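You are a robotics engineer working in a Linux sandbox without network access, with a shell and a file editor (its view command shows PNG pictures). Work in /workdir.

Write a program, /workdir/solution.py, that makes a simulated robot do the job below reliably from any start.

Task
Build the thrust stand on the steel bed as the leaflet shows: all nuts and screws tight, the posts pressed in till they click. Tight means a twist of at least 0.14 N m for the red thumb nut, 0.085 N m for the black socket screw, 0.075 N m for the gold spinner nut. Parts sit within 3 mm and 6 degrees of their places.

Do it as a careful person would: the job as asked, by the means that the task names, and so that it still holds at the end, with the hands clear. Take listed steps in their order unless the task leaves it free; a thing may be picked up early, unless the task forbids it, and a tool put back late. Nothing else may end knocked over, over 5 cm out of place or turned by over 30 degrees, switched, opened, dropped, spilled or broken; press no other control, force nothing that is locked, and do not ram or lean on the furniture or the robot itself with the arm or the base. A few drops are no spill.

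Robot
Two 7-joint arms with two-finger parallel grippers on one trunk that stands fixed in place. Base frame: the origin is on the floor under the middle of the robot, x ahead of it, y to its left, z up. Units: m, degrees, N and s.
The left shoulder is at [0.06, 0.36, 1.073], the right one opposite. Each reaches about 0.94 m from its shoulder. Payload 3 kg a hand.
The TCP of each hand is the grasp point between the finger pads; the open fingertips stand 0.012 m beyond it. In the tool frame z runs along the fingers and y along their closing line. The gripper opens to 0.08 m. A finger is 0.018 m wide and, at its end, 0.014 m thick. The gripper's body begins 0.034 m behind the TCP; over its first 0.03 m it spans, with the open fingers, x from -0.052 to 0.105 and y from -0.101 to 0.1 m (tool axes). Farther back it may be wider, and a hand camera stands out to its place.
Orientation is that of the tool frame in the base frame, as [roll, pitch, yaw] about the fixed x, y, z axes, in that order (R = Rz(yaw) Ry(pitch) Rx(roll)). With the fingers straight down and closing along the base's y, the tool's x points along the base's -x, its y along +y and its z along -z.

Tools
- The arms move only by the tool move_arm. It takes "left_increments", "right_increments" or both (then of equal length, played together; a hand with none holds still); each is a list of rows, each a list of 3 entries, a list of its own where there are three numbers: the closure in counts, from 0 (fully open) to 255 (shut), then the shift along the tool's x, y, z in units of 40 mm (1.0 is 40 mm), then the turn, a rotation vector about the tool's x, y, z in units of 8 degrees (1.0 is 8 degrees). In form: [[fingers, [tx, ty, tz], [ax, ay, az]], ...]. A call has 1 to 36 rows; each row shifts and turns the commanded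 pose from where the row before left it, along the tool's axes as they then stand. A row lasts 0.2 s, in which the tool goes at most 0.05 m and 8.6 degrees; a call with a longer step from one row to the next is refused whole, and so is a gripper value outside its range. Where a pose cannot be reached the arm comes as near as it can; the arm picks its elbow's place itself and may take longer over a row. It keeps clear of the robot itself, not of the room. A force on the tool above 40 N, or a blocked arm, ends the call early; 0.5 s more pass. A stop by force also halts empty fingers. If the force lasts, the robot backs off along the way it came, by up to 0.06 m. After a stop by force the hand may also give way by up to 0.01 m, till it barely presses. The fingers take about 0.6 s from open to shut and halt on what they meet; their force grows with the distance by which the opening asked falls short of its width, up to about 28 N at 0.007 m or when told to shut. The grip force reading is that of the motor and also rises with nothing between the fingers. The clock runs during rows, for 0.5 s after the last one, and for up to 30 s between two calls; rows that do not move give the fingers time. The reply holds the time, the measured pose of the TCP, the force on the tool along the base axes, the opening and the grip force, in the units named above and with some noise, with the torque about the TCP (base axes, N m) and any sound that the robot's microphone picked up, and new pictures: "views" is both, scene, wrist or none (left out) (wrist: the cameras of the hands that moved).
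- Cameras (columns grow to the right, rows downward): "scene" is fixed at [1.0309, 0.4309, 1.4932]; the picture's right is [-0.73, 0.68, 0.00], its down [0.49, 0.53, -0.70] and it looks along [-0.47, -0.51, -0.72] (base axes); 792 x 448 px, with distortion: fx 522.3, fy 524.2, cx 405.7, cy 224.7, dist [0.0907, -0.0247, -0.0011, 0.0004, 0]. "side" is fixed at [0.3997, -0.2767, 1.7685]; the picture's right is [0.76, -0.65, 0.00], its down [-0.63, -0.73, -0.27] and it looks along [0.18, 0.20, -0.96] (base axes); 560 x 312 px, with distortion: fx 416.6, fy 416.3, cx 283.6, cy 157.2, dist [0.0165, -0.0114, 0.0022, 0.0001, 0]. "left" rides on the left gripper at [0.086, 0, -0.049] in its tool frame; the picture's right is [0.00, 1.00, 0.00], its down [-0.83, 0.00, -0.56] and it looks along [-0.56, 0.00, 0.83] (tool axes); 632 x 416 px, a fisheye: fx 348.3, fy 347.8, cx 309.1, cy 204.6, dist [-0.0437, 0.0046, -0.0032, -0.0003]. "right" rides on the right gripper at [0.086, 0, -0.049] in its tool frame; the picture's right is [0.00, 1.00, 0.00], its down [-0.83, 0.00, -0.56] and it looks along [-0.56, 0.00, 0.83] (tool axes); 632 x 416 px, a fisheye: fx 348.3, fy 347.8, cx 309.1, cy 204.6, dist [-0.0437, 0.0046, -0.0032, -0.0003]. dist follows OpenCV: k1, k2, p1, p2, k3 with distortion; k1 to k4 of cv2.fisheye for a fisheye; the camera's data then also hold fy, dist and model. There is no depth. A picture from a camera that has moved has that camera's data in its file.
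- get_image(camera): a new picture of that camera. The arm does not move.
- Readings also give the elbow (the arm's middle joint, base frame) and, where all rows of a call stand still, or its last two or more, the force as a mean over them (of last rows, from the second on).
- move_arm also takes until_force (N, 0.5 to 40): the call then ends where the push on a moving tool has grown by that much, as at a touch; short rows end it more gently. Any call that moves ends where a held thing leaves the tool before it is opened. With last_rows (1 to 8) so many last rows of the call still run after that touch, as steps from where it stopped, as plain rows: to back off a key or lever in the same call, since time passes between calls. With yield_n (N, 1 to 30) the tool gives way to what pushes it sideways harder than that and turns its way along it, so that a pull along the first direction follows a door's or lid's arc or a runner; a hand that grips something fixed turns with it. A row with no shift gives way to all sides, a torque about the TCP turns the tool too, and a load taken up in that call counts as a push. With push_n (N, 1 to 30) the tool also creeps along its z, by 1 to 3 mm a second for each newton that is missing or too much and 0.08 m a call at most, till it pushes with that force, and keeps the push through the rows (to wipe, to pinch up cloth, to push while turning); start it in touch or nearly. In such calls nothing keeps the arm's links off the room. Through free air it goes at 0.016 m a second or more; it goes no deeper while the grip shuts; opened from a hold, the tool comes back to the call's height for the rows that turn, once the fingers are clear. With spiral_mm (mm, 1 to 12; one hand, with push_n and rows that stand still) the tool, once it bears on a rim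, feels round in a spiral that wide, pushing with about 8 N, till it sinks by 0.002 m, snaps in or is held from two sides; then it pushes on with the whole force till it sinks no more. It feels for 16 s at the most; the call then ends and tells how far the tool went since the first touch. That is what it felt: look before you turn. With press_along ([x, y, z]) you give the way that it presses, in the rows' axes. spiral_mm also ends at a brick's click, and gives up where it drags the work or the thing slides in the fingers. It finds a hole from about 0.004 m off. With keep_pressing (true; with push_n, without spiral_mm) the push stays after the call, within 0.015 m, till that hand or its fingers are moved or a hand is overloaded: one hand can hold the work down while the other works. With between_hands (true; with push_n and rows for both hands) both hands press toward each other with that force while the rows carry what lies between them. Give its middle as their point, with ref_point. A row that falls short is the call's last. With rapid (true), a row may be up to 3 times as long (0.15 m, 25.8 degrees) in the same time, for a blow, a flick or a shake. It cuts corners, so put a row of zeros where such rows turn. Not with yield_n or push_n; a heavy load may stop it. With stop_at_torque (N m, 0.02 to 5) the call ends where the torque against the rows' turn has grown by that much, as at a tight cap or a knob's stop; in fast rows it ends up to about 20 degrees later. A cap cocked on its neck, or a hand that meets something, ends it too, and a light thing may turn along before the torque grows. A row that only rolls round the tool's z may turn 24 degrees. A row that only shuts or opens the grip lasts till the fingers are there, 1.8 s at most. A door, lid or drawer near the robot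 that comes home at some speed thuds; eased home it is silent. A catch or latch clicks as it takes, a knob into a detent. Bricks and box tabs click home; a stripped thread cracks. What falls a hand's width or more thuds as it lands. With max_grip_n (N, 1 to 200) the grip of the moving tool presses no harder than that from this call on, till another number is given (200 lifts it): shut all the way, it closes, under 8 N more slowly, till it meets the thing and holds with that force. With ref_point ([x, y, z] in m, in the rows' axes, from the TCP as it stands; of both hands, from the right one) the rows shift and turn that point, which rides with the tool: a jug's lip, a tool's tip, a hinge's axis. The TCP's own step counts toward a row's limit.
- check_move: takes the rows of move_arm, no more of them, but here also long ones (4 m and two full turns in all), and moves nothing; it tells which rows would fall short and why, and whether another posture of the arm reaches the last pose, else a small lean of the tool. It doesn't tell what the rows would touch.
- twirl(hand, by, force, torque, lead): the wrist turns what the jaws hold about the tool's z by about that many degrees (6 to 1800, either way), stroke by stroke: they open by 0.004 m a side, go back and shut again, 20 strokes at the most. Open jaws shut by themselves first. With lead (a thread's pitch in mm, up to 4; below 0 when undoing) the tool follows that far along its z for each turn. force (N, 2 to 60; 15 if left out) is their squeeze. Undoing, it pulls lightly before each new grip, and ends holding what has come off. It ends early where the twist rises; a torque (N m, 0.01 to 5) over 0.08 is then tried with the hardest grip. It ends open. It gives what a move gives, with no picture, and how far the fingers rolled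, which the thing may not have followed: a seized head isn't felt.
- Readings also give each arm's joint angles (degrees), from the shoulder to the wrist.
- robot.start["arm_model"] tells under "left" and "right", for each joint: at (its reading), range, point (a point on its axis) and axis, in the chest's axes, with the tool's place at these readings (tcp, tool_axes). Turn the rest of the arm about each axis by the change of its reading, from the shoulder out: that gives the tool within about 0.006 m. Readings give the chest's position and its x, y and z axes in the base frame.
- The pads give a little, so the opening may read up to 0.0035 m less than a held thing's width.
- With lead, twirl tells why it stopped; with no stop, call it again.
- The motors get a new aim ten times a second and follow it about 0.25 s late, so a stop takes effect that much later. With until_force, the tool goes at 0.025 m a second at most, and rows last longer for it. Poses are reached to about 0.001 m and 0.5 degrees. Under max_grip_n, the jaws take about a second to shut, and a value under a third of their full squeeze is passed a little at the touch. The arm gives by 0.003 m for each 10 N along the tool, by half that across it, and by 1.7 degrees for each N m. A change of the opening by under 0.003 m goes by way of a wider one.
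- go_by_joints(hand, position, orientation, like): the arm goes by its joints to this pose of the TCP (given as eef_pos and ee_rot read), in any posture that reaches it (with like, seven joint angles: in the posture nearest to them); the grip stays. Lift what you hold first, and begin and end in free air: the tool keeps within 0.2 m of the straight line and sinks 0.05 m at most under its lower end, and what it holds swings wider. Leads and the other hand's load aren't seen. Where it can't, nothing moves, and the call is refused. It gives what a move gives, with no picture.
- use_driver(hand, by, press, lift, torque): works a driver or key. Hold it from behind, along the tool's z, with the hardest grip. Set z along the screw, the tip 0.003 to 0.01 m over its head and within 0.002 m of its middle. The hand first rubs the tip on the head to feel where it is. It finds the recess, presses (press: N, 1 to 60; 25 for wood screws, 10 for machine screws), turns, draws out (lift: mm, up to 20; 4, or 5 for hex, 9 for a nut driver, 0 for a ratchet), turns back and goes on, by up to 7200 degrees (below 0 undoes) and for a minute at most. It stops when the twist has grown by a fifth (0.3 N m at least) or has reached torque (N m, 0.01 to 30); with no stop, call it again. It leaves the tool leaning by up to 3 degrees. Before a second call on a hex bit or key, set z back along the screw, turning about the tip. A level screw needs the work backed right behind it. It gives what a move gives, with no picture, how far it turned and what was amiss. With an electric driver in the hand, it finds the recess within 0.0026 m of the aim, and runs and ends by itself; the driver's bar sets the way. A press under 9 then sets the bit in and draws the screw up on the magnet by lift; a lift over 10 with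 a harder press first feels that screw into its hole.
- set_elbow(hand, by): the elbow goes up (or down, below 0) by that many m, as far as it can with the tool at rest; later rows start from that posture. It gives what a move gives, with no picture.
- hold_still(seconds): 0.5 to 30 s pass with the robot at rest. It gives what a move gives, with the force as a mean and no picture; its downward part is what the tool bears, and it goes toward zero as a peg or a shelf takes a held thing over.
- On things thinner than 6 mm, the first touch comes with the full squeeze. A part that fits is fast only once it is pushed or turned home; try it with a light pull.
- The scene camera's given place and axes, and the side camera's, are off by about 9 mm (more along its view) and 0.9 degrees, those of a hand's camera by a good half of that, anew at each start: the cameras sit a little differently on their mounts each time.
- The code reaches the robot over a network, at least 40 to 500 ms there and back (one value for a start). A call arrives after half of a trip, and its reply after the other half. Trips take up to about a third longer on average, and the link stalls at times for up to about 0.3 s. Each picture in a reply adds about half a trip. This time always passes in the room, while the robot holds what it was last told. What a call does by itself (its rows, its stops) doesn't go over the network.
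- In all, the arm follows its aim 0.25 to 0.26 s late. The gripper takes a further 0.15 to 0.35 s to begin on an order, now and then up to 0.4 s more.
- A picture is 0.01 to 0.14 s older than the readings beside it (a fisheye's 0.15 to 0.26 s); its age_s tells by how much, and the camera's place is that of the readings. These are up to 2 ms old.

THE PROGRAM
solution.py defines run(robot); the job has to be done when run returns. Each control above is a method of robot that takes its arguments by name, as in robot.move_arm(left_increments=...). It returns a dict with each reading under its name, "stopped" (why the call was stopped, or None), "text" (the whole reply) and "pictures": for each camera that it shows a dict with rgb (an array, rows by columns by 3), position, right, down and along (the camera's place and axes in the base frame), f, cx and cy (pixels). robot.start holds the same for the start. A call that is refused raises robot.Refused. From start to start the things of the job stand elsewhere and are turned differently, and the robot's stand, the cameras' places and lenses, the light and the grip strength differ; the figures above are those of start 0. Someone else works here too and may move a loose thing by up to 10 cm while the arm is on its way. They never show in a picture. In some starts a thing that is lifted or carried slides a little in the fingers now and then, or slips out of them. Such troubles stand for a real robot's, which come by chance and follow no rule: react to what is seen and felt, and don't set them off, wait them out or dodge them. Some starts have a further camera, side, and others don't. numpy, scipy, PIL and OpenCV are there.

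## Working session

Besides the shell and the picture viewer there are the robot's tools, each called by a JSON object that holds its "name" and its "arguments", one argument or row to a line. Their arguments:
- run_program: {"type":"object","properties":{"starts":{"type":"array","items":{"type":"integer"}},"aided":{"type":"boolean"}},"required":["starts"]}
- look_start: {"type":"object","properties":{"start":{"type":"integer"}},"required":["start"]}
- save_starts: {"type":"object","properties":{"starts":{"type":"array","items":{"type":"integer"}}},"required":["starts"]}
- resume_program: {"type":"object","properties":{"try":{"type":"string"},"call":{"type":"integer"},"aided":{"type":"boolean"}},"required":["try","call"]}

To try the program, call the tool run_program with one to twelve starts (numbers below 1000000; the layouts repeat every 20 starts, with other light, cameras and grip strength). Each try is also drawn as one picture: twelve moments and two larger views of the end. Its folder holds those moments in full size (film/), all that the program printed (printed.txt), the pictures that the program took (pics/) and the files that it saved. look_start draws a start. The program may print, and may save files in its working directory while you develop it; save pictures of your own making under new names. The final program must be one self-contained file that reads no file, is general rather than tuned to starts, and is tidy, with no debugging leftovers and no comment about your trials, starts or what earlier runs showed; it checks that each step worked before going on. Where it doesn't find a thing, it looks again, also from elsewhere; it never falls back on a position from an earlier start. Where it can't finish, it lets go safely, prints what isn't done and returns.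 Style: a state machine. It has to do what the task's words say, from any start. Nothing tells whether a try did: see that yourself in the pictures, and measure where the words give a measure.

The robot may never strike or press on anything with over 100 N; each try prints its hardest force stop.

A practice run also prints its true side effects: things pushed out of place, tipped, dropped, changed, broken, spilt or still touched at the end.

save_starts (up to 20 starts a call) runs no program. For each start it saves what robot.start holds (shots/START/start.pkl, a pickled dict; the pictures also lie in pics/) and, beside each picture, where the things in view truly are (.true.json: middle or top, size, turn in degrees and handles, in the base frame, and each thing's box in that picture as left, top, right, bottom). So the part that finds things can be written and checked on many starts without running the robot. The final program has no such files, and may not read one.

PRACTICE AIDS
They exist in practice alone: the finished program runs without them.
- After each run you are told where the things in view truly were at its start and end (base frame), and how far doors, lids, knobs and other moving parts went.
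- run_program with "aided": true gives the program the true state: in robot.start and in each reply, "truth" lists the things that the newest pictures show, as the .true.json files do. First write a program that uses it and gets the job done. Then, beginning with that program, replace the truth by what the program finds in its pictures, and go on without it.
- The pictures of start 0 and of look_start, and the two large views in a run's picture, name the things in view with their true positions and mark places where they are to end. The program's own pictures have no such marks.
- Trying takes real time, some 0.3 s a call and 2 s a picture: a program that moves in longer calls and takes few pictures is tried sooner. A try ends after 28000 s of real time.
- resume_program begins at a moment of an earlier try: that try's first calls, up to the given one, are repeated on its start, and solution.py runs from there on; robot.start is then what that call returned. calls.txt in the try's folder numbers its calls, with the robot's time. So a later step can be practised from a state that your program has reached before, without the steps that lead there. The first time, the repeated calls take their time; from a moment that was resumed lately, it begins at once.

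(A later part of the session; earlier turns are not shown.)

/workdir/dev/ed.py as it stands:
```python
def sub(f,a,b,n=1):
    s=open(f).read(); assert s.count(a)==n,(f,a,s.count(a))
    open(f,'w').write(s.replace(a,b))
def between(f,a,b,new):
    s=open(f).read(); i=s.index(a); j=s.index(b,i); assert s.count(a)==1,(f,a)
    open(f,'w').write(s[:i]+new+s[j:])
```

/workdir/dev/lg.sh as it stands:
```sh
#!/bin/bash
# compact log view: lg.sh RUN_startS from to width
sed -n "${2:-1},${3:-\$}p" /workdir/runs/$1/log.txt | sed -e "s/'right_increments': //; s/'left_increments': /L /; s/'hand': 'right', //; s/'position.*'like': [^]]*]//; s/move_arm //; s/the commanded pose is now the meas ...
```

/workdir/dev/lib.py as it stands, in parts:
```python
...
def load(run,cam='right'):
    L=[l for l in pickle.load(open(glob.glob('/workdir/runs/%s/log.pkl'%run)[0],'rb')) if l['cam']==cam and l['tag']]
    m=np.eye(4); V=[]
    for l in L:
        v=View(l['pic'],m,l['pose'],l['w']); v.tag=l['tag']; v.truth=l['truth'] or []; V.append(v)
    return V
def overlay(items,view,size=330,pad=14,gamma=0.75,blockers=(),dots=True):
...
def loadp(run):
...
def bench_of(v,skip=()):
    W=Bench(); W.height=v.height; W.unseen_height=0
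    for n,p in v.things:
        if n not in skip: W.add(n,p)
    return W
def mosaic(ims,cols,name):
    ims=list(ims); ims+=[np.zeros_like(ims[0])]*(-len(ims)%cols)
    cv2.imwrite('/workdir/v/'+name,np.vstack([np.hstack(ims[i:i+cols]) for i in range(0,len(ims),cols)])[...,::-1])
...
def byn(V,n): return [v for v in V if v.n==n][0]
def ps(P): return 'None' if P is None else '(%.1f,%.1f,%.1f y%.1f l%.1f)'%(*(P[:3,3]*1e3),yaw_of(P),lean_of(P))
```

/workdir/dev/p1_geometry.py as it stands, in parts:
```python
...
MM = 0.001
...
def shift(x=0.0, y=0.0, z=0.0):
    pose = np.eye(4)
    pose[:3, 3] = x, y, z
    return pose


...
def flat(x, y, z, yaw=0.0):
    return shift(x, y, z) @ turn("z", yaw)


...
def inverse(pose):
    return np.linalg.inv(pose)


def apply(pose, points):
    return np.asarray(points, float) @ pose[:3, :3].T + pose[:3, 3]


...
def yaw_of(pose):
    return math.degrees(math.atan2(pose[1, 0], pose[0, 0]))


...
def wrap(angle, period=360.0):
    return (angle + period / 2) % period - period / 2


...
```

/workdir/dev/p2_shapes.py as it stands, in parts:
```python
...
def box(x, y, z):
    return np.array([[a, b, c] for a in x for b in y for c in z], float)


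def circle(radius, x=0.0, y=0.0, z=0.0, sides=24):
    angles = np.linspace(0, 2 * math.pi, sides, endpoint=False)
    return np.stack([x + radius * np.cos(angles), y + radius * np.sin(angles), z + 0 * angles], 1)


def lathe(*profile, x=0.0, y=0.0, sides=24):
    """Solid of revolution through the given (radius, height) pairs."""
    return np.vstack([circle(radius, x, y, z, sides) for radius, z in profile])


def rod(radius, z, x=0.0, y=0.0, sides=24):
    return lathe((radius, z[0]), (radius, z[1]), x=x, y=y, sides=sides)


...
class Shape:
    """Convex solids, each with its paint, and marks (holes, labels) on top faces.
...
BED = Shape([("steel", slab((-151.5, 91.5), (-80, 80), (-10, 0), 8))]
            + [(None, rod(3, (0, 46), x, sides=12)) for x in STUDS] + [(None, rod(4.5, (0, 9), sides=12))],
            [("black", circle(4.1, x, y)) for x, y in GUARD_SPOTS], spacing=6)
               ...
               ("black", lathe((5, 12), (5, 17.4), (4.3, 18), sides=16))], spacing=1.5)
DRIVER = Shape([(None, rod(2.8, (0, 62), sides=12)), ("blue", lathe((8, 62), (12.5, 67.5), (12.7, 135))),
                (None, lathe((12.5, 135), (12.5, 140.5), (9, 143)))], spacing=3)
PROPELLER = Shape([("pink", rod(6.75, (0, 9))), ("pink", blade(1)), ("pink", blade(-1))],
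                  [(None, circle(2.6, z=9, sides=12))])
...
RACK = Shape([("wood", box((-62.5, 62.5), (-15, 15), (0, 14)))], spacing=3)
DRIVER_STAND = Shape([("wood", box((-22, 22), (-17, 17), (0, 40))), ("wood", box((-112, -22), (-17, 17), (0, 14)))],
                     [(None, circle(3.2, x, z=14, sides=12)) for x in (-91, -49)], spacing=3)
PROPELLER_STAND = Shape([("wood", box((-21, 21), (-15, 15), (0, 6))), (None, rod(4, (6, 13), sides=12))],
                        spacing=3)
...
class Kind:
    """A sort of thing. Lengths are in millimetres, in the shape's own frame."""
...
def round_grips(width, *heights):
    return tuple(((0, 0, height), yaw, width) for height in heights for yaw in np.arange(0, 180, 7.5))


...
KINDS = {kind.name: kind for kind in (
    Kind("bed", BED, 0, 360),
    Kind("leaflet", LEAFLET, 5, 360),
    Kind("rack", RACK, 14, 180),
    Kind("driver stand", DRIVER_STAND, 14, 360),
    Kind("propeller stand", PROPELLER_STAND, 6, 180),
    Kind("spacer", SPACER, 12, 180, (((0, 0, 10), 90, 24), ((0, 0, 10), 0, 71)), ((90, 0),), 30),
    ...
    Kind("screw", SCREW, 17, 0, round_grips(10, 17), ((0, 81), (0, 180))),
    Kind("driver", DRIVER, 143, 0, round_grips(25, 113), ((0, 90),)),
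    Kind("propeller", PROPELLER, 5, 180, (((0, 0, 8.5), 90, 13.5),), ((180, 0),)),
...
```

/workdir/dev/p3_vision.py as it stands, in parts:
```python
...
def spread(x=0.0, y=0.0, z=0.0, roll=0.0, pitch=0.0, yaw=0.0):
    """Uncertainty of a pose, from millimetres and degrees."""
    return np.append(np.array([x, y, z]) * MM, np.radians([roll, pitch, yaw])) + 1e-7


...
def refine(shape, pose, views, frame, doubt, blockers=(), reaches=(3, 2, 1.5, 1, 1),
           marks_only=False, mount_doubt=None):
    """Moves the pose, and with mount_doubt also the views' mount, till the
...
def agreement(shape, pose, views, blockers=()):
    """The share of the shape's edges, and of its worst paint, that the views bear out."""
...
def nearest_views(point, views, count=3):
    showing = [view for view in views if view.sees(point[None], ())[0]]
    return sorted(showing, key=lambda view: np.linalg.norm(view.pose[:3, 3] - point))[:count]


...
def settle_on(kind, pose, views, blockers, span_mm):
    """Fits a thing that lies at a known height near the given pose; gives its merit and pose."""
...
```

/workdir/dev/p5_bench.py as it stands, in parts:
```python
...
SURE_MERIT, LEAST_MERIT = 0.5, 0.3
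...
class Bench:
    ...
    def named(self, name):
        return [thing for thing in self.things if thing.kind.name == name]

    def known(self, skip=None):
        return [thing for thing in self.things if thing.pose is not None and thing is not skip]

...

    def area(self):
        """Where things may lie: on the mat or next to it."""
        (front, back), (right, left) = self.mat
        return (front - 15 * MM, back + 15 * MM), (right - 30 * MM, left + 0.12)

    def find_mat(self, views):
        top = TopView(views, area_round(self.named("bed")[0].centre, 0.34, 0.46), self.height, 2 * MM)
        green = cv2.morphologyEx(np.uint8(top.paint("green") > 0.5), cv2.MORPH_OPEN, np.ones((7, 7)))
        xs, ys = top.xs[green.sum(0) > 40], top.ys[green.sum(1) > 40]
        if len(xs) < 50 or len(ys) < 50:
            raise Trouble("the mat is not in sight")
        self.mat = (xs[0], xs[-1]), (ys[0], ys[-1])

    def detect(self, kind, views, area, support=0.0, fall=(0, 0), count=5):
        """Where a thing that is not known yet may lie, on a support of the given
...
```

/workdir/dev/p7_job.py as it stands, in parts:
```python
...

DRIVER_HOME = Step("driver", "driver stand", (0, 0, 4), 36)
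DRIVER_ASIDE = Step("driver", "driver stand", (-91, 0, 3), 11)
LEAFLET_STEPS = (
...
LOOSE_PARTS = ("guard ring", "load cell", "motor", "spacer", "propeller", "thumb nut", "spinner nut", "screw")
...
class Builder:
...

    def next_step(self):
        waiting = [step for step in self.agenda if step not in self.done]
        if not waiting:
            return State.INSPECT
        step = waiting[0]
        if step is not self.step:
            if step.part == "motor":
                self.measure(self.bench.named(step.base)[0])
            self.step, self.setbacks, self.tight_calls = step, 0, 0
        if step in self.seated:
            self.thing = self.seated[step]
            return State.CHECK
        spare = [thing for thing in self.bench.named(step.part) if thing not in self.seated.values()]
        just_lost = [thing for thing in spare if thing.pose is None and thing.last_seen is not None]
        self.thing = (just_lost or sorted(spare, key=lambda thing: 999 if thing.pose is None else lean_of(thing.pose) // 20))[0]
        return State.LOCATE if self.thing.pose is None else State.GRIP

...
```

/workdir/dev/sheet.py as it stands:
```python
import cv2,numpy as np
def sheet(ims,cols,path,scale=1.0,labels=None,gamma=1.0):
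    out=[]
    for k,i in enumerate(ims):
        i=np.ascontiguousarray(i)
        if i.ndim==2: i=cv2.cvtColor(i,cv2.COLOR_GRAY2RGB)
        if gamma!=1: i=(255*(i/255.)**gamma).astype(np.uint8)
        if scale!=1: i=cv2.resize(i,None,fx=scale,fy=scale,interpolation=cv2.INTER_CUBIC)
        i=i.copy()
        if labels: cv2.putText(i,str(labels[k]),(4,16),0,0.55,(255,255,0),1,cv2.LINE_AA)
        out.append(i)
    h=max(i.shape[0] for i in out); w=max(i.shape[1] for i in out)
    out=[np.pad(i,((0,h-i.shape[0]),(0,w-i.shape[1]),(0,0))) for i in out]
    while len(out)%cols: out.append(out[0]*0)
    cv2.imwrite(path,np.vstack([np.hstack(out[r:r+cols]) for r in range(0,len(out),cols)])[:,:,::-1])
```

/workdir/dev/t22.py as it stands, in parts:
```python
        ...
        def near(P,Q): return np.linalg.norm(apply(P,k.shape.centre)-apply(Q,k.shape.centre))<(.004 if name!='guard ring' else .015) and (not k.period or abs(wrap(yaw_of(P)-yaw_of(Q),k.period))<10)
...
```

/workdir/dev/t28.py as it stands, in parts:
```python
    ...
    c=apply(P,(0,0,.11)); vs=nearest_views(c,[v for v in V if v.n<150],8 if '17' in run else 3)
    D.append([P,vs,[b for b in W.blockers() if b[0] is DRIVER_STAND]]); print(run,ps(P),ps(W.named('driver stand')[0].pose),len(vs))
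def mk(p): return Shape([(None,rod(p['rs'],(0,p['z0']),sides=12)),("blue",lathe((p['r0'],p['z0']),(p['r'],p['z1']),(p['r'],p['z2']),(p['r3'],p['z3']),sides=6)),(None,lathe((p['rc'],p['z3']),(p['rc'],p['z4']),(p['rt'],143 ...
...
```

View /workdir/v/a.png

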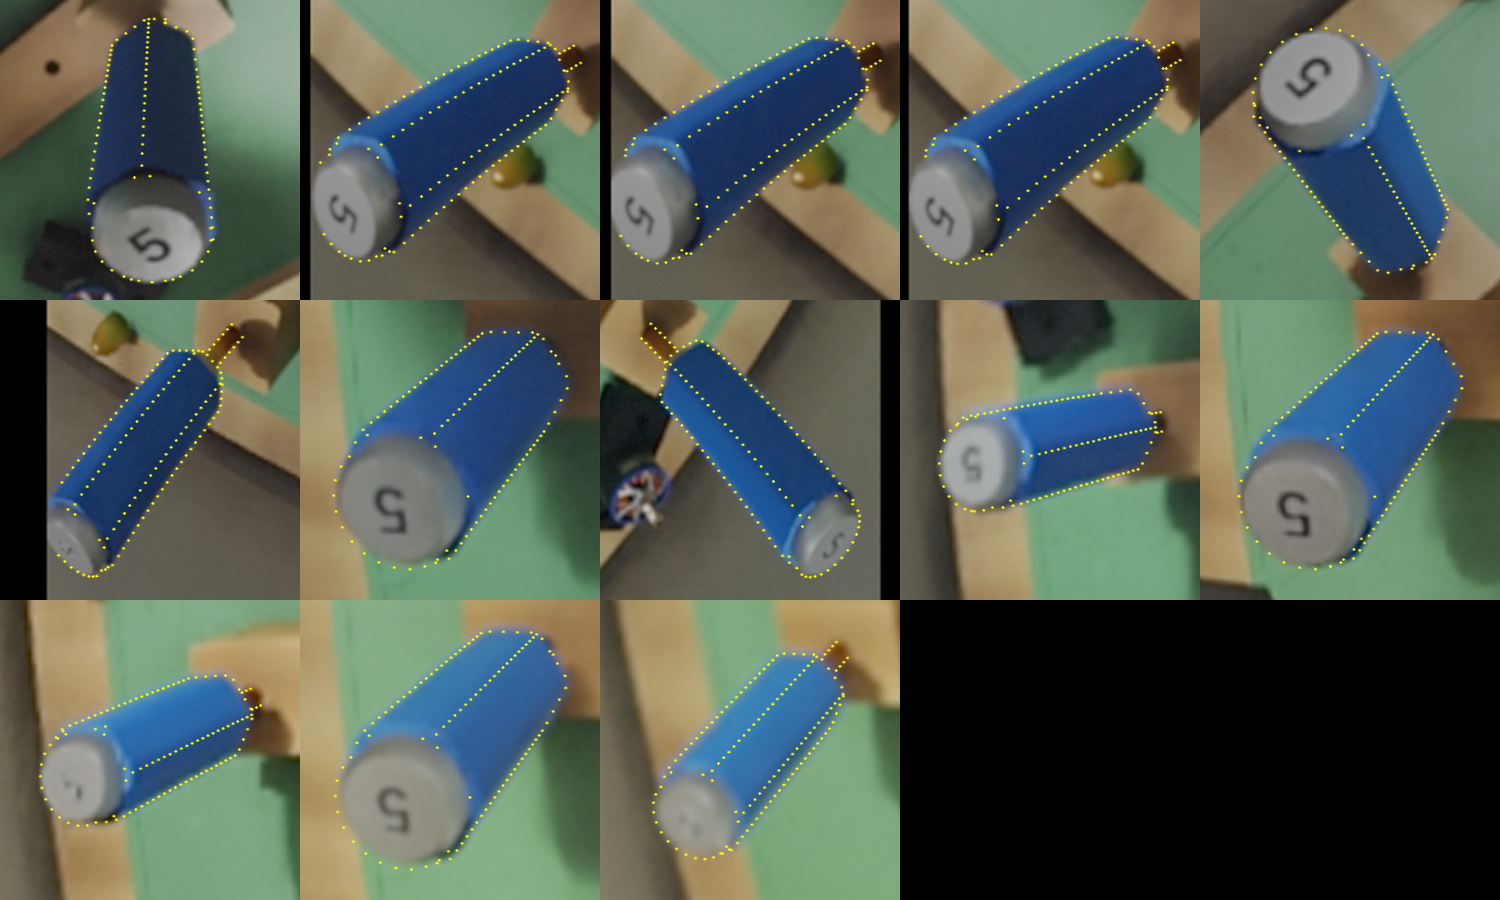

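```bash
cd /workdir/dev; python3 - <<'EOF'
from ed import *
f='p2_shapes.py'
between(f,'DRIVER = Shape','PROPELLER = Shape','''DRIVER = Shape([(None, rod(2.85, (0, 62), sides=12)),
                ("blue", lathe((8, 61.4), (12.85, 67), (12.85, 134.2), (12.4, 138.4), sides=6)),
                (None, lathe((10.8, 138.4), (10.8, 142), (9.8, 143)))], spacing=3)
''')
sub(f,'Kind("driver", DRIVER, 143, 0, round_grips(25, 113), ((0, 90),)),','Kind("driver", DRIVER, 143, 60, tuple(((0, 0, 113), yaw, 23) for yaw in (30, 90, 150)), ((90, 0),)),')
EOF
for r in 011_start111 011_start31; do echo == $r; grep -n "use_driver" ../runs/$r/log.txt | cut -d: -f1 | tr '\n' ' '; done; echo; ./lg.sh 011_start111 205 262 400 | grep -v "views: wrist" | cut -c1-330
```

```text
== 011_start111
232 243 246 249 252 == 011_start31
226 237 
#205 {1 rows g255} t611.7 p[0.5375,-0.2001,0.8214] r[-179.9,0.1,-90.1] F[-0.3,0.2,-1.2] w0.0088 gf41.1  stops so far: 2,the hardest at 43 N
#206 {1 rows g255} t612.6 p[0.5379,-0.2009,0.8202] r[-180.0,0.1,-90.1] F[0.3,-0.7,-0.3] w0.0088 gf41.0  stops so far: 2,the hardest at 43 N
#208 {1 rows g255,until_force: 3} t615.2 p[0.5377,-0.2011,0.8063] r[180.0,0.1,-90.2] F[1.2,0.3,0.7] w0.0088 gf41.1 STOP stopped in row 1: TOUCH| stopped in row 1: TOUCH; the commanded pose now lies on the rows line,as far along as the tool got
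#209 {1 rows g191} t616.5 p[0.5377,-0.2011,0.8063] r[-180.0,0.1,-90.1] F[-0.2,0.0,0.7] w0.0195 gf0.0  stops so far: 2,the hardest at 43 N
#210 {2 rows g191} t617.6 p[0.5379,-0.2004,0.8662] r[-179.9,0.1,-90.1] F[0.6,0.0,-0.6] w0.0195 gf0.0  stops so far: 2,the hardest at 43 N
#212 {3 rows g111} t619.9 p[0.5373,-0.2,0.97] r[-180.0,0.1,-90.2] F[-0.3,1.0,-0.2] w0.0459 gf0.0  stops so far: 2,the hardest at 43 N
#213 go_by_joints {} t622.2 p[0.458,-0.4275,0.9696] r[180.0,0.0,179.9] F[-0.5,0.1,0.2] w0.0459 gf0.1  stops so far: 2,the hardest at 43 N
#214 {1 rows g111} t623.1 p[0.4576,-0.4269,0.9426] r[-180.0,-0.1,-179.9] F[0.4,-0.1,1.0] w0.0459 gf0.0  stops so far: 2,the hardest at 43 N
#216 {2 rows g111} t625.2 p[0.4554,-0.4265,0.8923] r[-180.0,-0.1,-179.9] F[-0.4,-0.7,-0.2] w0.0459 gf0.0  stops so far: 2,the hardest at 43 N
#217 {1 rows g111} t626.1 p[0.4565,-0.4269,0.8922] r[-179.9,0.0,-179.9] F[1.2,0.3,-0.3] w0.0459 gf0.1  stops so far: 2,the hardest at 43 N
#218 {1 rows g111} t627.0 p[0.4558,-0.4278,0.8922] r[-179.9,0.0,-179.9] F[0.1,-0.6,0.7] w0.0459 gf0.1  stops so far: 2,the hardest at 43 N
#219 {1 rows g111} t627.9 p[0.4566,-0.4269,0.892] r[-179.9,0.0,-179.9] F[-0.6,0.1,0.1] w0.0459 gf0.1  stops so far: 2,the hardest at 43 N
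#220 {1 rows g111} t628.8 p[0.4566,-0.4269,0.892] r[-179.9,0.0,-179.9] F[-0.5,0.6,-0.1] w0.0459 gf0.0  stops so far: 2,the hardest at 43 N
#221 {3 rows g111} t630.1 p[0.4555,-0.4271,0.872] r[-179.9,0.0,-179.9] F[0.2,-0.3,-1.1] w0.0459 gf0.1  stops so far: 2,the hardest at 43 N
#222 {1 rows g255} t631.4 p[0.4554,-0.4273,0.8719] r[-179.9,0.0,-179.9] F[-0.9,-0.4,-0.7] w0.0260 gf40.5  stops so far: 2,the hardest at 43 N
#223 {4 rows g255} t632.9 p[0.4554,-0.4273,0.9318] r[-179.9,-0.1,-179.9] F[0.2,1.0,-1.1] w0.0260 gf41.1  stops so far: 2,the hardest at 43 N
#225 {2 rows g255} t635.0 p[0.4548,-0.4274,0.9802] r[-180.0,-0.1,-179.9] F[0.4,-0.2,-1.1] w0.0260 gf41.6  stops so far: 2,the hardest at 43 N
#226 go_by_joints {} t637.6 p[0.5383,-0.1518,0.98] r[-180.0,0.0,-179.9] F[-0.1,0.5,-0.2] w0.0260 gf41.0  stops so far: 2,the hardest at 43 N
#227 {2 rows g255} t639.5 p[0.5386,-0.1515,0.9362] r[-180.0,0.0,-179.9] F[0.2,-0.8,-0.3] w0.0260 gf40.7  stops so far: 2,the hardest at 43 N
#228 {1 rows g255} t640.4 p[0.5379,-0.1502,0.9357] r[-179.9,0.0,-179.9] F[-0.3,0.0,-1.3] w0.0260 gf41.2  stops so far: 2,the hardest at 43 N
#229 {1 rows g255} t641.3 p[0.5376,-0.1513,0.9365] r[-179.9,0.0,-179.9] F[0.3,0.2,-1.0] w0.0260 gf40.6  stops so far: 2,the hardest at 43 N
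#230 {1 rows g255} t642.2 p[0.5376,-0.151,0.9354] r[-179.9,0.0,-179.9] F[0.4,0.6,-0.7] w0.0260 gf40.9  stops so far: 2,the hardest at 43 N
#232 use_driver {by: 3600,press: 10,lift: 5,torque: 0.15} t706.1 p[0.5383,-0.1508,0.9276] r[180.0,-1.1,-65.0] F[-1.0,1.3,0.7] w0.0260 gf40.6 STOP the bit has found no recess stops so far: 2,the hardest at 43 N | turned: 0.0 | stopped: the bit has found no recess
#234 {1 rows g255} t708.0 p[0.5382,-0.1507,0.9581] r[180.0,-1.1,-65.0] F[1.7,0.2,-0.6] w0.0260 gf41.1  stops so far: 2,the hardest at 43 N
#235 {1 rows g255} t708.9 p[0.5374,-0.1506,0.9803] r[179.9,-1.1,-65.0] F[0.8,0.3,-0.8] w0.0260 gf40.8  stops so far: 2,the hardest at 43 N
#236 go_by_joints {} t712.3 p[0.5383,-0.1992,0.9798] r[180.0,-0.1,-179.8] F[0.6,0.0,-0.5] w0.0260 gf40.7  stops so far: 2,the hardest at 43 N
#237 {2 rows g255} t713.4 p[0.538,-0.1996,0.9363] r[180.0,0.0,-179.8] F[-0.2,-0.2,-0.5] w0.0260 gf40.8  stops so far: 2,the hardest at 43 N
#238 {1 rows g255} t714.3 p[0.5386,-0.1987,0.936] r[180.0,0.0,-179.8] F[-0.5,0.0,-0.8] w0.0260 gf40.8  stops so far: 2,the hardest at 43 N
#239 {1 rows g255} t715.2 p[0.5373,-0.199,0.9358] r[180.0,0.0,-179.8] F[-0.3,-0.2,-0.3] w0.0260 gf40.7  stops so far: 2,the hardest at 43 N
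#240 {1 rows g255} t716.1 p[0.5378,-0.1984,0.9355] r[180.0,0.0,-179.8] F[-0.6,0.5,-0.8] w0.0260 gf41.0  stops so far: 2,the hardest at 43 N
#241 {1 rows g255} t717.0 p[0.5376,-0.1992,0.9367] r[180.0,0.0,-179.8] F[-0.2,0.2,-0.6] w0.0260 gf40.7  stops so far: 2,the hardest at 43 N
#243 use_driver {by: 3600,press: 10,lift: 5,torque: 0.15} t791.9 p[0.5366,-0.2001,0.9307] r[180.0,-1.2,115.1] F[0.4,-0.4,-1.0] w0.0260 gf40.9  stops so far: 2,the hardest at 43 N | turned: 130.0
#245 {1 rows g255} t793.8 p[0.5359,-0.1977,0.9306] r[179.8,-0.1,115.1] F[1.1,0.1,-0.7] w0.0260 gf41.1  stops so far: 2,the hardest at 43 N
#246 use_driver {by: 3600,press: 10,lift: 5,torque: 0.15} t855.1 p[0.5377,-0.1985,0.9287] r[-180.0,-0.7,118.8] F[-0.4,-0.3,0.0] w0.0255 gf40.9  stops so far: 2,the hardest at 43 N | turned: 785.0
#248 {1 rows g255} t857.0 p[0.537,-0.1969,0.9283] r[-179.8,0.0,118.9] F[0.3,-0.7,-0.3] w0.0255 gf41.1  stops so far: 2,the hardest at 43 N
#249 use_driver {by: 3600,press: 10,lift: 5,torque: 0.15} t911.9 p[0.5378,-0.1987,0.9266] r[-179.5,-0.7,116.1] F[-0.7,0.0,-0.2] w0.0255 gf41.5  stops so far: 2,the hardest at 43 N | turned: 361.0
#251 {1 rows g255} t913.8 p[0.5359,-0.1976,0.9273] r[179.8,0.2,116.2] F[-0.1,-0.1,-1.2] w0.0255 gf41.3  stops so far: 2,the hardest at 43 N
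#252 use_driver {by: 3600,press: 10,lift: 5,torque: 0.15} t947.4 p[0.5386,-0.2004,0.9198] r[179.7,-1.1,146.7] F[0.7,1.1,0.0] w0.0255 gf40.6 STOP the twist has grown stops so far: 2,the hardest at 43 N | turned: 284.0 | stopped: the twist has grown
#254 {1 rows g255} t949.3 p[0.5387,-0.2007,0.949] r[179.7,-1.2,146.6] F[0.3,-0.1,-1.1] w0.0255 gf41.4  stops so far: 2,the hardest at 43 N
#255 {1 rows g255} t950.2 p[0.5377,-0.2006,0.9793] r[179.7,-1.2,146.6] F[0.0,0.4,-0.5] w0.0255 gf40.5  stops so far: 2,the hardest at 43 N
#256 go_by_joints {} t952.5 p[0.4573,-0.4277,0.9797] r[180.0,-0.1,179.8] F[0.0,0.8,-0.5] w0.0255 gf41.6  stops so far: 2,the hardest at 43 N
#257 {2 rows g255} t953.6 p[0.4569,-0.4267,0.9228] r[180.0,0.0,179.8] F[-1.0,-0.2,-0.4] w0.0255 gf41.3  stops so far: 2,the hardest at 43 N
#258 {1 rows g255} t954.5 p[0.4586,-0.4263,0.9213] r[180.0,0.0,179.8] F[-0.3,-0.3,-1.2] w0.0255 gf41.0  stops so far: 2,the hardest at 43 N
#259 {1 rows g255} t955.4 p[0.4578,-0.4274,0.9222] r[179.9,0.0,179.8] F[0.8,0.6,0.0] w0.0255 gf40.5  stops so far: 2,the hardest at 43 N
#260 {1 rows g255} t956.2 p[0.4579,-0.4274,0.9221] r[180.0,0.0,179.8] F[-0.3,-0.5,-0.4] w0.0255 gf41.2  stops so far: 2,the hardest at 43 N
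#261 {1 rows g255} t957.1 p[0.4579,-0.4274,0.9221] r[180.0,0.0,179.8] F[0.3,-0.1,-0.4] w0.0255 gf40.8  stops so far: 2,the hardest at 43 N
```

```bash
cd /workdir/dev; python3 - <<'EOF'
from ed import *
sub('p5_bench.py','''    def area(self):''','''    def track(self, base, views, held=()):
        """Corrects the place of the bed or of a holder, and so of all that stands on it."""
        blockers, corners = self.blockers(base) + list(held), base.kind.shape.corners
        fits = [settle_on(base.kind, base.pose, views, blockers, span) for span in (2, 12)]
        score, pose = fits[fits[1][0] > fits[0][0] + 0.05]
        if score > LEAST_MERIT and np.abs(apply(pose, corners) - apply(base.pose, corners)).max() > 0.6 * MM:
            back = inverse(base.pose)
            for thing in self.known():
                spot = (back @ thing.pose)[:2, 3]
                if (corners.min(0)[:2] < spot).all() and (spot < corners.max(0)[:2]).all():
                    thing.pose = pose @ back @ thing.pose

    def area(self):''')
EOF
cat > t29.py <<'EOF'
from lib import *
import sys
for run in sys.argv[1:]:
    V=loadp(run); o=[]
    for v in V:
        st,_,part=v.tag.partition(' ')
        if st not in('check','carry','next_step') and not (st=='grip' and part=='driver'): continue
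        W=bench_of(v); b=W.named('bed' if part!='driver' else 'driver stand')[0]; P0=b.pose
        held=[(KINDS[v.load[0]].shape,v.tool@v.load[1])] if v.load else []
        f=[settle_on(b.kind,P0,[v],W.blockers(b)+held,s) for s in (2,12)]
        W.track(b,[v],held); sc,P=f[int(f[1][0]>f[0][0]+.05)]
        t=[t for t in v.truth if 'bed' in t['name']]; c=apply(P,(-.03,0,0)); d=inverse(P0)@P
        o.append('%d %s %.2f/%.2f d(%.1f,%.1f,%.2f)%s e(%s)'%(v.n,st[:2]+part[:2],f[0][0],f[1][0],*((P[:2,3]-P0[:2,3])*1e3),yaw_of(d),'*' if b.pose is not P0 else '','%.1f,%.1f,%.1f'%(*((c-t[0]['centre'])[:2]*1e3),wrap(yaw_of(P)-t[0]['yaw'])) if t and part!='driver' else ''))
    print(run); print(' | '.join(o).replace('0.','.'))
EOF
python3 t29.py 013_start13 013_start10 013_start17 013_start9 2>&1 | cut -c1-1900
```

```text
Traceback (most recent call last):
  File "/workdir/dev/t29.py", line 11, in <module>
    W.track(b,[v],held); sc,P=f[int(f[1][0]>f[0][0]+.05)]
    ~~~~~~~^^^^^^^^^^^^
  File "/workdir/dev/p5_bench.py", line 101, in track
    score, pose = fits[fits[1][0] > fits[0][0] + 0.05]
                  ~~~~^^^^^^^^^^^^^^^^^^^^^^^^^^^^^^^^
TypeError: list indices must be integers or slices, not numpy.bool
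```

```bash
cd /workdir/dev; python3 - <<'EOF'
from ed import *
sub('p5_bench.py','''        fits = [settle_on(base.kind, base.pose, views, blockers, span) for span in (2, 12)]
        score, pose = fits[fits[1][0] > fits[0][0] + 0.05]
''','''        near, far = (settle_on(base.kind, base.pose, views, blockers, span) for span in (2, 12))
        score, pose = far if far[0] > near[0] + 0.05 else near
''')
EOF
python3 t29.py 013_start13 013_start10 013_start17 013_start9 2>&1 | cut -c1-1700
```

```text
013_start13
72 casp .83/.83 d(.1,.2,.04) e(.4,.0,.0) | 82 chsp .81/.81 d(.1,.1,-.05) e(.4,-.1,-.0) | 96 calo .96/.96 d(-.3,-.0,.02) e(.0,-.2,.0) | 107 chlo .89/.89 d(-.1,-.1,.05) e(.2,-.3,.1) | 119 cath .89/.89 d(-.1,-.2,.01) e(.1,-.4,.0) | 128 chth .92/.92 d(.0,-.1,.01) e(.3,-.3,.0) | 137 chth .93/.93 d(.1,.2,.01) e(.3,.0,.0) | 147 chth .39/.86 d(-.5,9.1,.07)* e(.8,-.1,.1)
013_start10
58 casp .88/.88 d(.0,-.0,-.02) e(-.0,-.2,-.1) | 65 chsp .85/.85 d(-.0,-.0,.01) e(-.1,-.2,-.0) | 79 calo .97/.97 d(.0,-.1,-.01) e(-.1,-.3,-.0) | 87 chlo .89/.89 d(.2,-.0,-.01) e(.1,-.2,-.0) | 101 cath .91/.91 d(.1,-.1,-.01) e(-.0,-.3,-.0) | 111 chth .91/.91 d(-.3,.1,-.01) e(-.3,-.1,-.0) | 122 chth .91/.91 d(-.0,-.3,.04) e(-.1,-.5,.0) | 130 chth .91/.91 d(-.1,.3,.10) e(-.2,-.9,.1) | 141 chth .90/.90 d(-.3,.6,.19)* e(-.5,-.6,.2) | 153 cath .89/.89 d(-.4,.5,.16)* e(-.6,-.6,.1) | 161 chth .97/.97 d(-.3,.7,.11)* e(-.5,-.5,.1) | 169 chth .91/.91 d(-.3,.1,.26)* e(.5,-1.1,.2) | 177 chth .90/.90 d(-.3,.5,.36)* e(.5,-.7,.3) | 189 chth .89/.89 d(-.2,.6,.27)* e(.5,-.6,.2) | 197 chth .85/.85 d(-.5,.3,.27)* e(.3,-.9,.2) | 199 neth .95/.95 d(-.4,.6,.32)* e(.4,-.6,.3) | 201 neth .93/.93 d(-.5,.6,.33)* e(.2,-.6,.3) | 231 camo .95/.95 d(-.5,.6,.28)* e(.2,-.6,.3) | 241 chmo .96/.96 d(-.3,.5,.28)* e(.4,-.7,.3) |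 257 casc .95/.95 d(-.5,.7,.28)* e(.3,-.5,.2) | 264 chsc .98/.98 d(-.8,.2,.18)* e(.0,-1.0,.2) | 280 casc .93/.93 d(-.4,.3,.20)* e(.4,-.9,.2) | 286 casc .95/.95 d(-.6,.5,.22)* e(.2,-.7,.2) | 293 chsc .95/.95 d(-1.1,.6,.11)* e(-.2,-.6,.1)
013_start17
61 grdr .46/.45 d(-.6,.9,-.25)* e()
013_start9
72 casp .86/.86 d(.3,.1,-.02) e(.2,.0,-.0) | 82 chsp .83/.83 d(.3,-.1,-.01) e(.2,-.2,.0) | 97 calo .95/.95 d(.1,.4,.01) e(.1,.3,.0) | 107 chlo .90/.90 d(.2,.4,.01) e(.1,.3,.0) | 121 cath .83/.83 d(-.1,.2,-.03) e(-.2,.1,-.0) | 131 chth .91/.91 d(.0,.3,.00) e(-.1,.2,.0) | 142 chth .93/.93 d(.0,.1,.06) e(-.1,-.0,.1) | 151 chth .89/.89 d(.0,.3,.18) e(-.2,-.8,.2) | 159 chth .88/.88 d(-.2,.5,.14)* e(-.4,-.7,.2) | 170 chth .89/.89 d(-.4,.4,.33)* e(.3,-.8,.3) | 184 cath .86/.86 d(-.3,.9,.24)* e(.5,-.3,.3) | 195 chth .98/.98 d(-.5,.6,.22)* e(.3,-.5,.2) | 206 chth .89/.89 d(-.4,.3,.33)* e(.3,-.9,.3) | 218 chth .88/.88 d(-.4,.4,.37)* e(.3,-.8,.4) | 230 chth .97/.97 d(-.6,1.0,.25)* e(.2,-.1,.3) | 241 chth .92/.92 d(-.4,1.1,.46)* e(.3,.0,.5) | 244 neth .92/.92 d(-.3,.7,.41)* e(.4,-.4,.4) | 246 neth .89/.89 d(-.5,.4,.40)* e(.2,-.7,.4) | 262 camo .89/.89 d(-.6,.3,.34)* e(.1,-.8,.4) | 269 chmo .91/.91 d(-.5,.9,.46)* e(.2,-.2,.5) | 282 casc .96/.96 d(-.3,.4,.43)* e(.4,-.8,.4) | 292 chsc .91/.91 d(-.5,.5,.41)* e(.2,-.7,.4) | 308 casc .97/.97 d(-.8,.5,.42)* e(-.1,-.6,.4) | 318 chsc .96/.96 d(-.5,.8,.43)* e(.2,-.3,.4)
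```

```bash
cd /workdir/dev; cat > t30.py <<'EOF'
from lib import *
D=[]
for run in ('013_start17','013_start18','013_start5','012_start1','013_start0'):
    V=loadp(run); W=bench_of(V[14])
    T=[t for v in V for t in v.truth if t['name'].endswith('driver')][0]
    if run=='013_start17': print({t['name']:t.get('size') for v in V[:8] for t in v.truth})
    P=flat(*T['centre'][:2],W.height,-90); Dp=P@shift(z=.004)
    c=apply(P,(-.03,0,.02)); vs=nearest_views(c,[v for v in V if v.n<150],4 if '17' in run else 3)
    D.append([P,vs,[(DRIVER,Dp)]])
    sv=[v for v in V if v.tag.startswith(('prepare','survey'))][:7]
    W2=bench_of(V[14],skip=LOOSE_PARTS+('driver','driver stand','propeller stand')); W2.find_mat(sv)
    print(run,[ '%.2f %s'%(s,ps(inverse(P)@p)) for s,p in W2.detect(KINDS['driver stand'],sv,W2.mat,count=8)[:2]])
mosaic([overlay([(DRIVER_STAND,P)],v,375,10,.6,bl) for P,vs,bl in D for v in vs[:4]][:12],4,'a.png')
EOF
python3 t30.py
```

```text
{'brass spacer block': [0.071, 0.024, 0.012], 'load cell': [0.175, 0.024, 0.026], 'mounted motor': [0.066, 0.032, 0.048], 'pink propeller': [0.127, 0.018, 0.009], 'guard ring': [0.16, 0.152, 0.016], 'red thumb nut': [0.02, 0.02, 0.014], 'black socket screw': [0.01, 0.01, 0.018], 'guard post': [0.016, 0.016, 0.076], 'gold spinner nut': [0.016, 0.016, 0.022], 'blue hex driver': [0.026, 0.023, 0.143], 'steel bed': [0.243, 0.16, 0.056], 'leaflet': [0.42, 0.193, 0.265], 'teal mailer front wall': None, 'boxed receiver': [0.054, 0.036, 0.016], 'teal mailer right inner wall': None}
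013_start17 ['0.62 (-0.1,0.5,0.0 y0.1 l0.0)', '0.34 (-131.5,0.3,0.0 y180.0 l0.0)']
013_start18 ['0.71 (0.0,-0.3,0.0 y-0.1 l0.0)', '0.43 (-87.8,-0.1,0.0 y179.9 l0.0)']
013_start5 ['0.58 (-0.6,0.4,-0.0 y0.4 l0.0)', '0.31 (-90.3,2.3,0.0 y178.8 l0.0)']
012_start1 ['0.61 (-0.7,-0.1,-0.0 y0.2 l0.0)', '0.31 (-89.7,0.2,-0.0 y179.6 l0.0)']
013_start0 ['0.71 (0.1,-0.0,-0.0 y0.1 l0.0)', '0.41 (-89.2,0.2,-0.0 y179.7 l0.0)']
```

View /workdir/v/a.png

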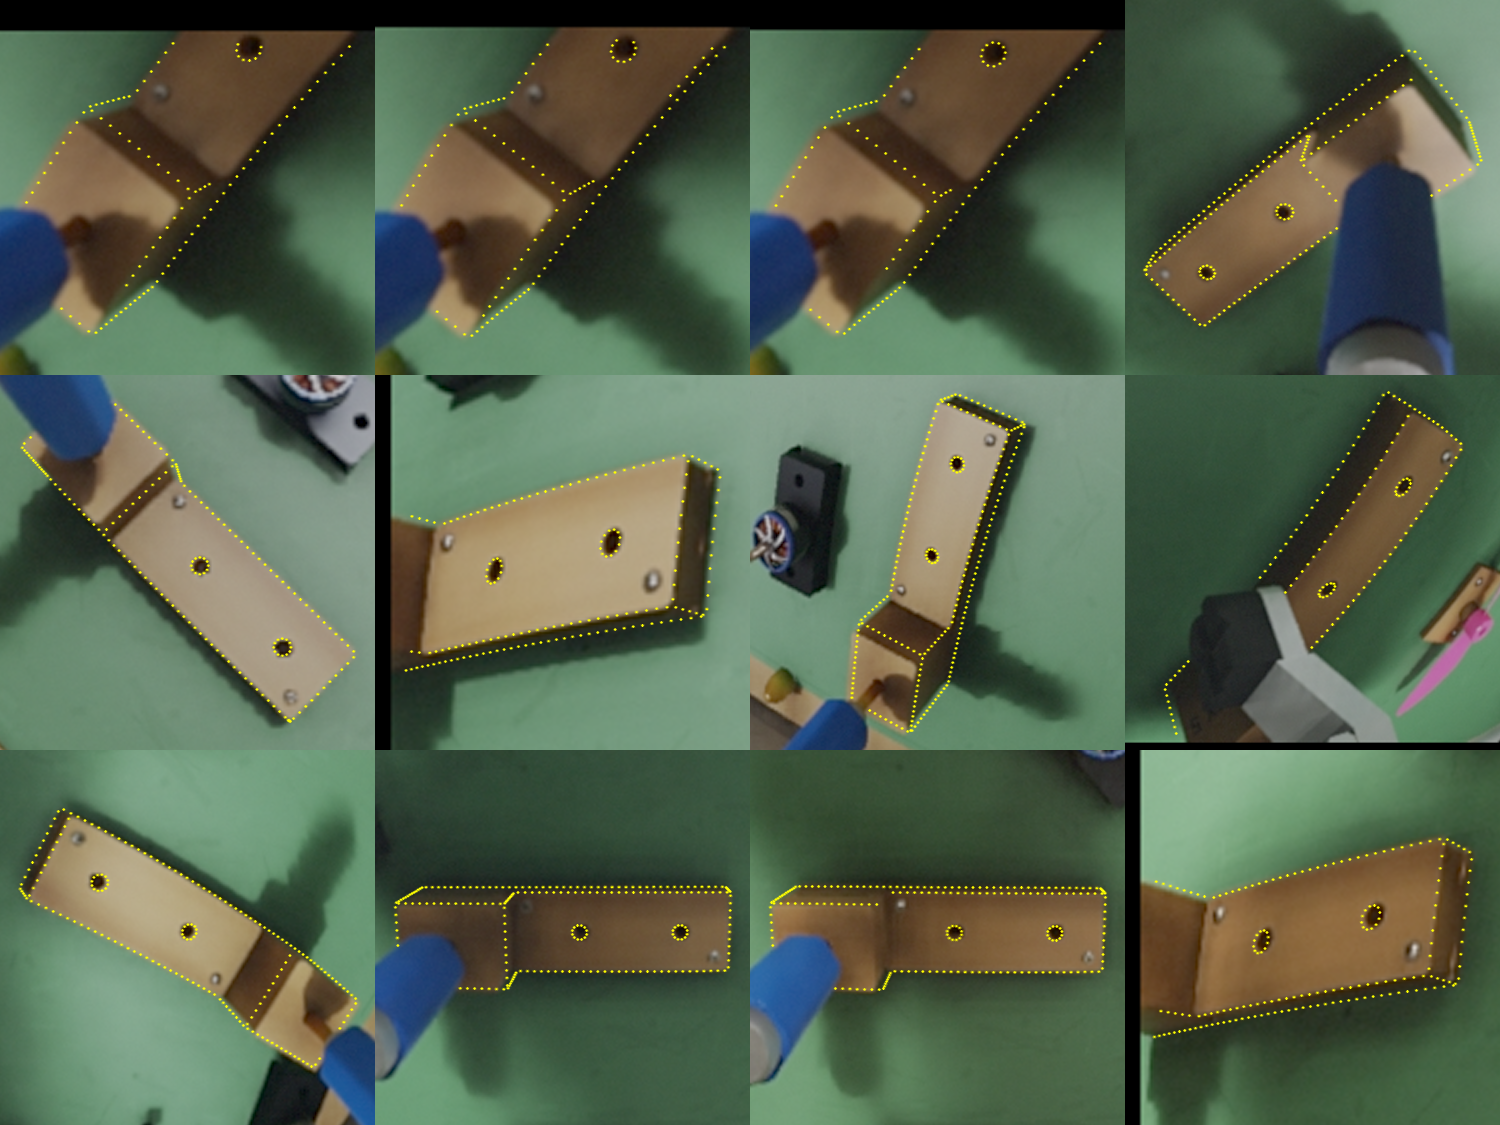

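```bash
cd /workdir/dev; cat > t31.py <<'EOF'
from lib import *
import sys
which=sys.argv[1]; D=[]
for run in ('013_start17','013_start18','013_start5','012_start1','013_start0','013_start9','012_start3'):
    V=loadp(run); W=bench_of(V[14]); th=W.named(which)[0]; P=th.pose
    if P is None: continue
    if which=='driver stand':
        T=[t for v in V for t in v.truth if t['name'].endswith('driver')][0]; P=flat(*T['centre'][:2],W.height,-90); W.named('driver')[0].pose=P@shift(z=.004)
    if which=='propeller stand':
        pp=W.named('propeller')[0].pose; print(ps(inverse(pp)@P),ps(P)); 
    c=apply(P,th.kind.shape.centre); vs=nearest_views(c,[v for v in V if v.n<70],4)
    D.append([P,vs,[b for b in W.blockers(th) if np.linalg.norm(b[1][:3,3]-c)<.15 and b[0] is not BED]])
if which=='driver stand':
    def mk(p): return Shape([("wood",box((p['a'],p['b']),(-p['w'],p['w']),(0,p['h']))),("wood",box((p['e'],p['a']),(-p['w2'],p['w2']),(0,p['h2'])))],[(None,circle(p['r'],x,z=p['h2'],sides=12)) for x in (p['x1'],p['x2'])],spacing=3)
    p=dict(a=-20,b=20,w=17,h=40,e=-112,w2=17,h2=13,r=3.2,x1=-91,x2=-49)
elif which=='rack':
    def mk(p): return Shape([("wood",box((-p['l'],p['l']),(-p['w'],p['w']),(0,p['h'])))],spacing=3)
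    p=dict(l=62.5,w=15,h=14)
else:
    def mk(p): return Shape([("wood",box((-p['l'],p['l']),(-p['w'],p['w']),(0,p['h']))),(None,rod(4,(p['h'],13),sides=12))],spacing=3)
    p=dict(l=21,w=15,h=6)
def score(p):
    s=mk(p); return np.mean([agreement(s,P,vs,bl)[0] for P,vs,bl in D])
print(score(p))
for it in range(3):
    s=mk(p)
    for d in D: d[0]=refine(s,d[0],d[1],d[0],spread(.03,.03,yaw=.02) if which=='driver stand' else spread(1,1,yaw=1),d[2])
    for k in p:
        best=max((score({**p,k:p[k]+d}),d) for d in np.array((-2,-1,0,1,2))*(1,.5,.25)[it])
        p[k]+=best[1]
    print(which,round(best[0],3),{k:round(float(v),2) for k,v in p.items()},flush=True)
EOF
python3 t31.py 'driver stand' > /tmp/a.txt & (python3 t31.py rack; python3 t31.py 'propeller stand'); wait; cat /tmp/a.txt
```

```text
0.5977878466629676
rack 0.757 {'l': 62.5, 'w': 15.0, 'h': 14.0}
rack 0.757 {'l': 62.5, 'w': 15.0, 'h': 14.0}
rack 0.762 {'l': 62.25, 'w': 15.0, 'h': 14.0}
0.6077163247465922
driver stand 0.713 {'a': -19.0, 'b': 19.0, 'w': 17.0, 'h': 42.0, 'e': -112.0, 'w2': 17.0, 'h2': 14.0, 'r': 3.2, 'x1': -92.0, 'x2': -50.0}
driver stand 0.725 {'a': -18.5, 'b': 19.5, 'w': 17.0, 'h': 43.0, 'e': -111.5, 'w2': 17.0, 'h2': 14.5, 'r': 3.2, 'x1': -92.0, 'x2': -50.0}
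driver stand 0.745 {'a': -19.0, 'b': 19.75, 'w': 16.75, 'h': 43.5, 'e': -111.75, 'w2': 16.75, 'h2': 14.5, 'r': 2.95, 'x1': -92.0, 'x2': -50.0}Traceback (most recent call last):
  File "/workdir/dev/t31.py", line 5, in <module>
    V=loadp(run); W=bench_of(V[14]); th=W.named(which)[0]; P=th.pose
                                        ~~~~~~~~~~~~~~^^^
IndexError: list index out of range
```

```bash
cd /workdir/dev; python3 - <<'EOF'
from ed import *
f='p2_shapes.py'
between(f,'DRIVER_STAND = Shape','PROPELLER_STAND','''DRIVER_STAND = Shape([("wood", box((-19.4, 19.4), (-17, 17), (0, 44))),
                      ("wood", box((-112, -19.4), (-17, 17), (0, 14)))],
                     [(None, circle(3, x, z=14, sides=12)) for x in (-92, -50)], spacing=3)
''')
sub('p7_job.py','(0, 0, 4), 36)','(0, 0, 4), 40)')
sub('p7_job.py','(-91, 0, 3), 11)','(-92, 0, 3), 11)')
sub('t31.py',"W=bench_of(V[14]); th=","W=bench_of(V[min(len(V)-1,30)]); \n    if not W.named(which): continue\n    th=")
EOF
python3 t31.py 'propeller stand'; grep -n "propeller" ../runs/013_start17/out.txt | head -3
```

```text
(-1.4,-0.1,-13.0 y-13.9 l0.0) (628.2,-428.4,739.8 y88.3 l0.0)
(-0.0,-0.8,-13.0 y-11.6 l0.0) (578.2,-576.8,739.7 y90.3 l0.0)
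(0.2,-1.0,-13.0 y-10.7 l0.0) (628.5,-376.7,739.6 y91.1 l0.0)
(-0.9,-0.0,-13.0 y-13.6 l0.0) (677.6,-378.0,739.8 y88.5 l0.0)
(-1.5,-0.2,-13.0 y-12.4 l0.0) (778.2,-378.6,739.5 y89.9 l0.0)
(-1.0,0.3,-13.0 y-11.7 l0.0) (627.7,-377.9,739.7 y90.3 l0.0)
(0.8,0.5,-13.0 y-11.5 l0.0) (727.2,-426.2,739.6 y90.5 l0.0)
0.563411637719674
propeller stand 0.617 {'l': 21.0, 'w': 15.0, 'h': 6.0}
propeller stand 0.675 {'l': 21.5, 'w': 15.5, 'h': 5.0}
propeller stand 0.786 {'l': 21.75, 'w': 15.75, 'h': 4.75}
19:      propeller (627.8,-427.0,752.8 y102.2 l0.0)
22:      propeller stand (628.2,-428.4,739.8 y88.3 l0.0)
```

```bash
cd /workdir/dev; python3 - <<'EOF'
from ed import *
sub('p2_shapes.py','box((-21, 21), (-15, 15), (0, 6))), (None, rod(4, (6, 13)','box((-22, 22), (-16, 16), (0, 5))), (None, rod(4, (5, 13)')
sub('p2_shapes.py','Kind("propeller stand", PROPELLER_STAND, 6, 180)','Kind("propeller stand", PROPELLER_STAND, 5, 180)')
EOF
./lg.sh 011_start111 270 316 400 | grep -v "views: wrist" | sed 's/stops so far.*N//' | grep -v "^#[0-9]* {[0-9]* rows g[0-9]*} " | cut -c1-260; echo; ./lg.sh 011_start51 280 308 400 | grep -v "views: wrist" | sed 's/stops so far.*N//' | grep -v "^#[0-9]* {[0-9]* rows g[0-9]*} "| cut -c1-260; grep -n "spinner" -A12 m4.py | head -60
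```

```text
#280 go_by_joints {} t1001.2 p[0.5374,-0.1745,0.9302] r[179.8,-0.1,-89.6] F[-0.2,-0.7,0.5] w0.0131 gf40.9  
#287 {1 rows g255,until_force: 3} t1009.2 p[0.5385,-0.1745,0.8224] r[179.9,-0.1,-90.2] F[0.3,-0.2,0.2] w0.0131 gf41.5 STOP stopped in row 1: TOUCH| stopped in row 1: TOUCH; the commanded pose now lies on the rows line,as far along as the tool got
#292 go_by_joints {} t1015.2 p[0.6298,-0.3204,0.9299] r[179.8,0.0,-90.2] F[0.0,0.6,0.4] w0.0300 gf0.0  
#302 go_by_joints {} t1027.8 p[0.5374,-0.1744,0.93] r[179.9,0.1,-90.2] F[0.0,0.1,-0.2] w0.0148 gf40.8  
#306 {1 rows g255,until_force: 3} t1032.4 p[0.5378,-0.1746,0.8433] r[-180.0,0.1,-90.2] F[-0.7,0.0,0.0] w0.0147 gf41.4 STOP stopped in row 1: TOUCH| stopped in row 1: TOUCH; the commanded pose now lies on the rows line,as far along as the tool got
#307 twirl {by: 1800,lead: 0.8,torque: 0.1,force: 60} t1099.7 p[0.5378,-0.1751,0.839] r[-179.2,-0.4,59.3] F[-0.3,0.3,-0.6] w0.0243 gf0.0   | fingers rolled: 1110.0 | strokes: 7
#310 twirl {by: 1800,lead: 0.8,torque: 0.1,force: 60} t1166.6 p[0.5378,-0.1746,0.8376] r[-179.5,0.1,58.4] F[-0.1,0.3,-0.2] w0.0245 gf0.0   | fingers rolled: 900.0 | strokes: 6
#313 twirl {by: 1800,lead: 0.8,torque: 0.1,force: 60} t1190.6 p[0.538,-0.1745,0.8378] r[-179.5,0.2,-132.7] F[0.9,-0.3,-0.3] w0.0245 gf0.0 STOP the twist at the wrist rose to the torque asked for  | fingers rolled: 2.0 | strokes: 2 | stopped: the twist at the w

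#281 {1 rows g255,until_force: 3} t962.3 p[0.5382,-0.1748,0.8361] r[180.0,0.1,-89.8] F[0.6,0.2,-1.0] w0.0124 gf24.9 STOP stopped in row 1: TOUCH| stopped in row 1: TOUCH; the commanded pose now lies on the rows line,as far along as the tool got
#282 {4 rows g255,push_n: 8,spiral_mm: 4} t968.6 p[0.536,-0.1747,0.8249] r[-179.8,-0.1,-92.7] F[-0.5,0.3,0.9] w0.0123 gf25.0 STOP stopped in row 4: it sank and bears again,or is held from two sides;  the right tool went since the first touch: [-0.0026,0.0002,-
#287 go_by_joints {} t974.5 p[0.63,-0.3191,0.9302] r[180.0,-0.2,-90.1] F[1.1,-0.1,-0.6] w0.0303 gf0.1  
#297 go_by_joints {} t986.8 p[0.5381,-0.175,0.9304] r[180.0,0.1,-90.1] F[0.1,0.4,-0.3] w0.0150 gf24.6  
#304 {1 rows g255,until_force: 3} t993.5 p[0.5379,-0.1737,0.8415] r[180.0,0.1,-90.1] F[0.2,0.6,-0.4] w0.0150 gf24.8 STOP stopped in row 1: TOUCH| stopped in row 1: TOUCH; the commanded pose now lies on the rows line,as far along as the tool got
#305 twirl {by: 1800,lead: 0.8,torque: 0.1,force: 40} t1014.1 p[0.5374,-0.173,0.8386] r[-180.0,0.1,-119.9] F[0.3,-0.3,-0.5] w0.0001 gf19.6 STOP the grip shut on nothing  | fingers rolled: 210.0 | strokes: 2 | stopped: the grip shut on nothing
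81:        pick2(A,'spinner',[0.63,-0.32,0.757],90,0.03)
82:        G=pointing_down([BX,BY,0.820+0.017],90); carry2(A,G,0.016,'spinner')
83-        A.line(raised(A.aim,-0.018),until_force=3); print(A.err(G),A.F)
84:        twirls(A,G,0.8,[0.11,0.13,0.1][v%3],force,'spinner',4); show('propeller'); probe(A,G,'spinner'); done(A,0.03,'spinner'); show('propeller')
85-        for y,a,yaw in ((0.135,-90,0),(0.09,30,90),(0.045,150,90)):
86-            pick2(A,'post',[0.44,y,0.808],90,0.028,top=0.95)
87-            G=pointing_down([BX+0.079*np.cos(np.radians(a)),BY+0.079*np.sin(np.radians(a)),0.806],yaw)
88-            carry2(A,G,0.014,'post',0.95)
89-            A.line(raised(A.aim,-0.018),until_force=3); print('touch',A.err(G),A.F)
90-            if v%2: A.still(4,push_n=25,spiral_mm=3); print('spiral',A.err(G),A.F,A.rep['stopped'])
91-            else:
92-                for k in range(10):
93-                    A.call(A.rows(raised(A.aim,-0.0015))+[[255,[0,0,0],[0,0,0]]]*2); print('press',A.err(G)[0],A.F)
94-                    if A.rep['stopped'] or abs(A.F[2])>30: break
95-            A.look('post pressed'); show('post')
96-            A.line(raised(A.pose,0.0)); done(A,0.028,'post')
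```

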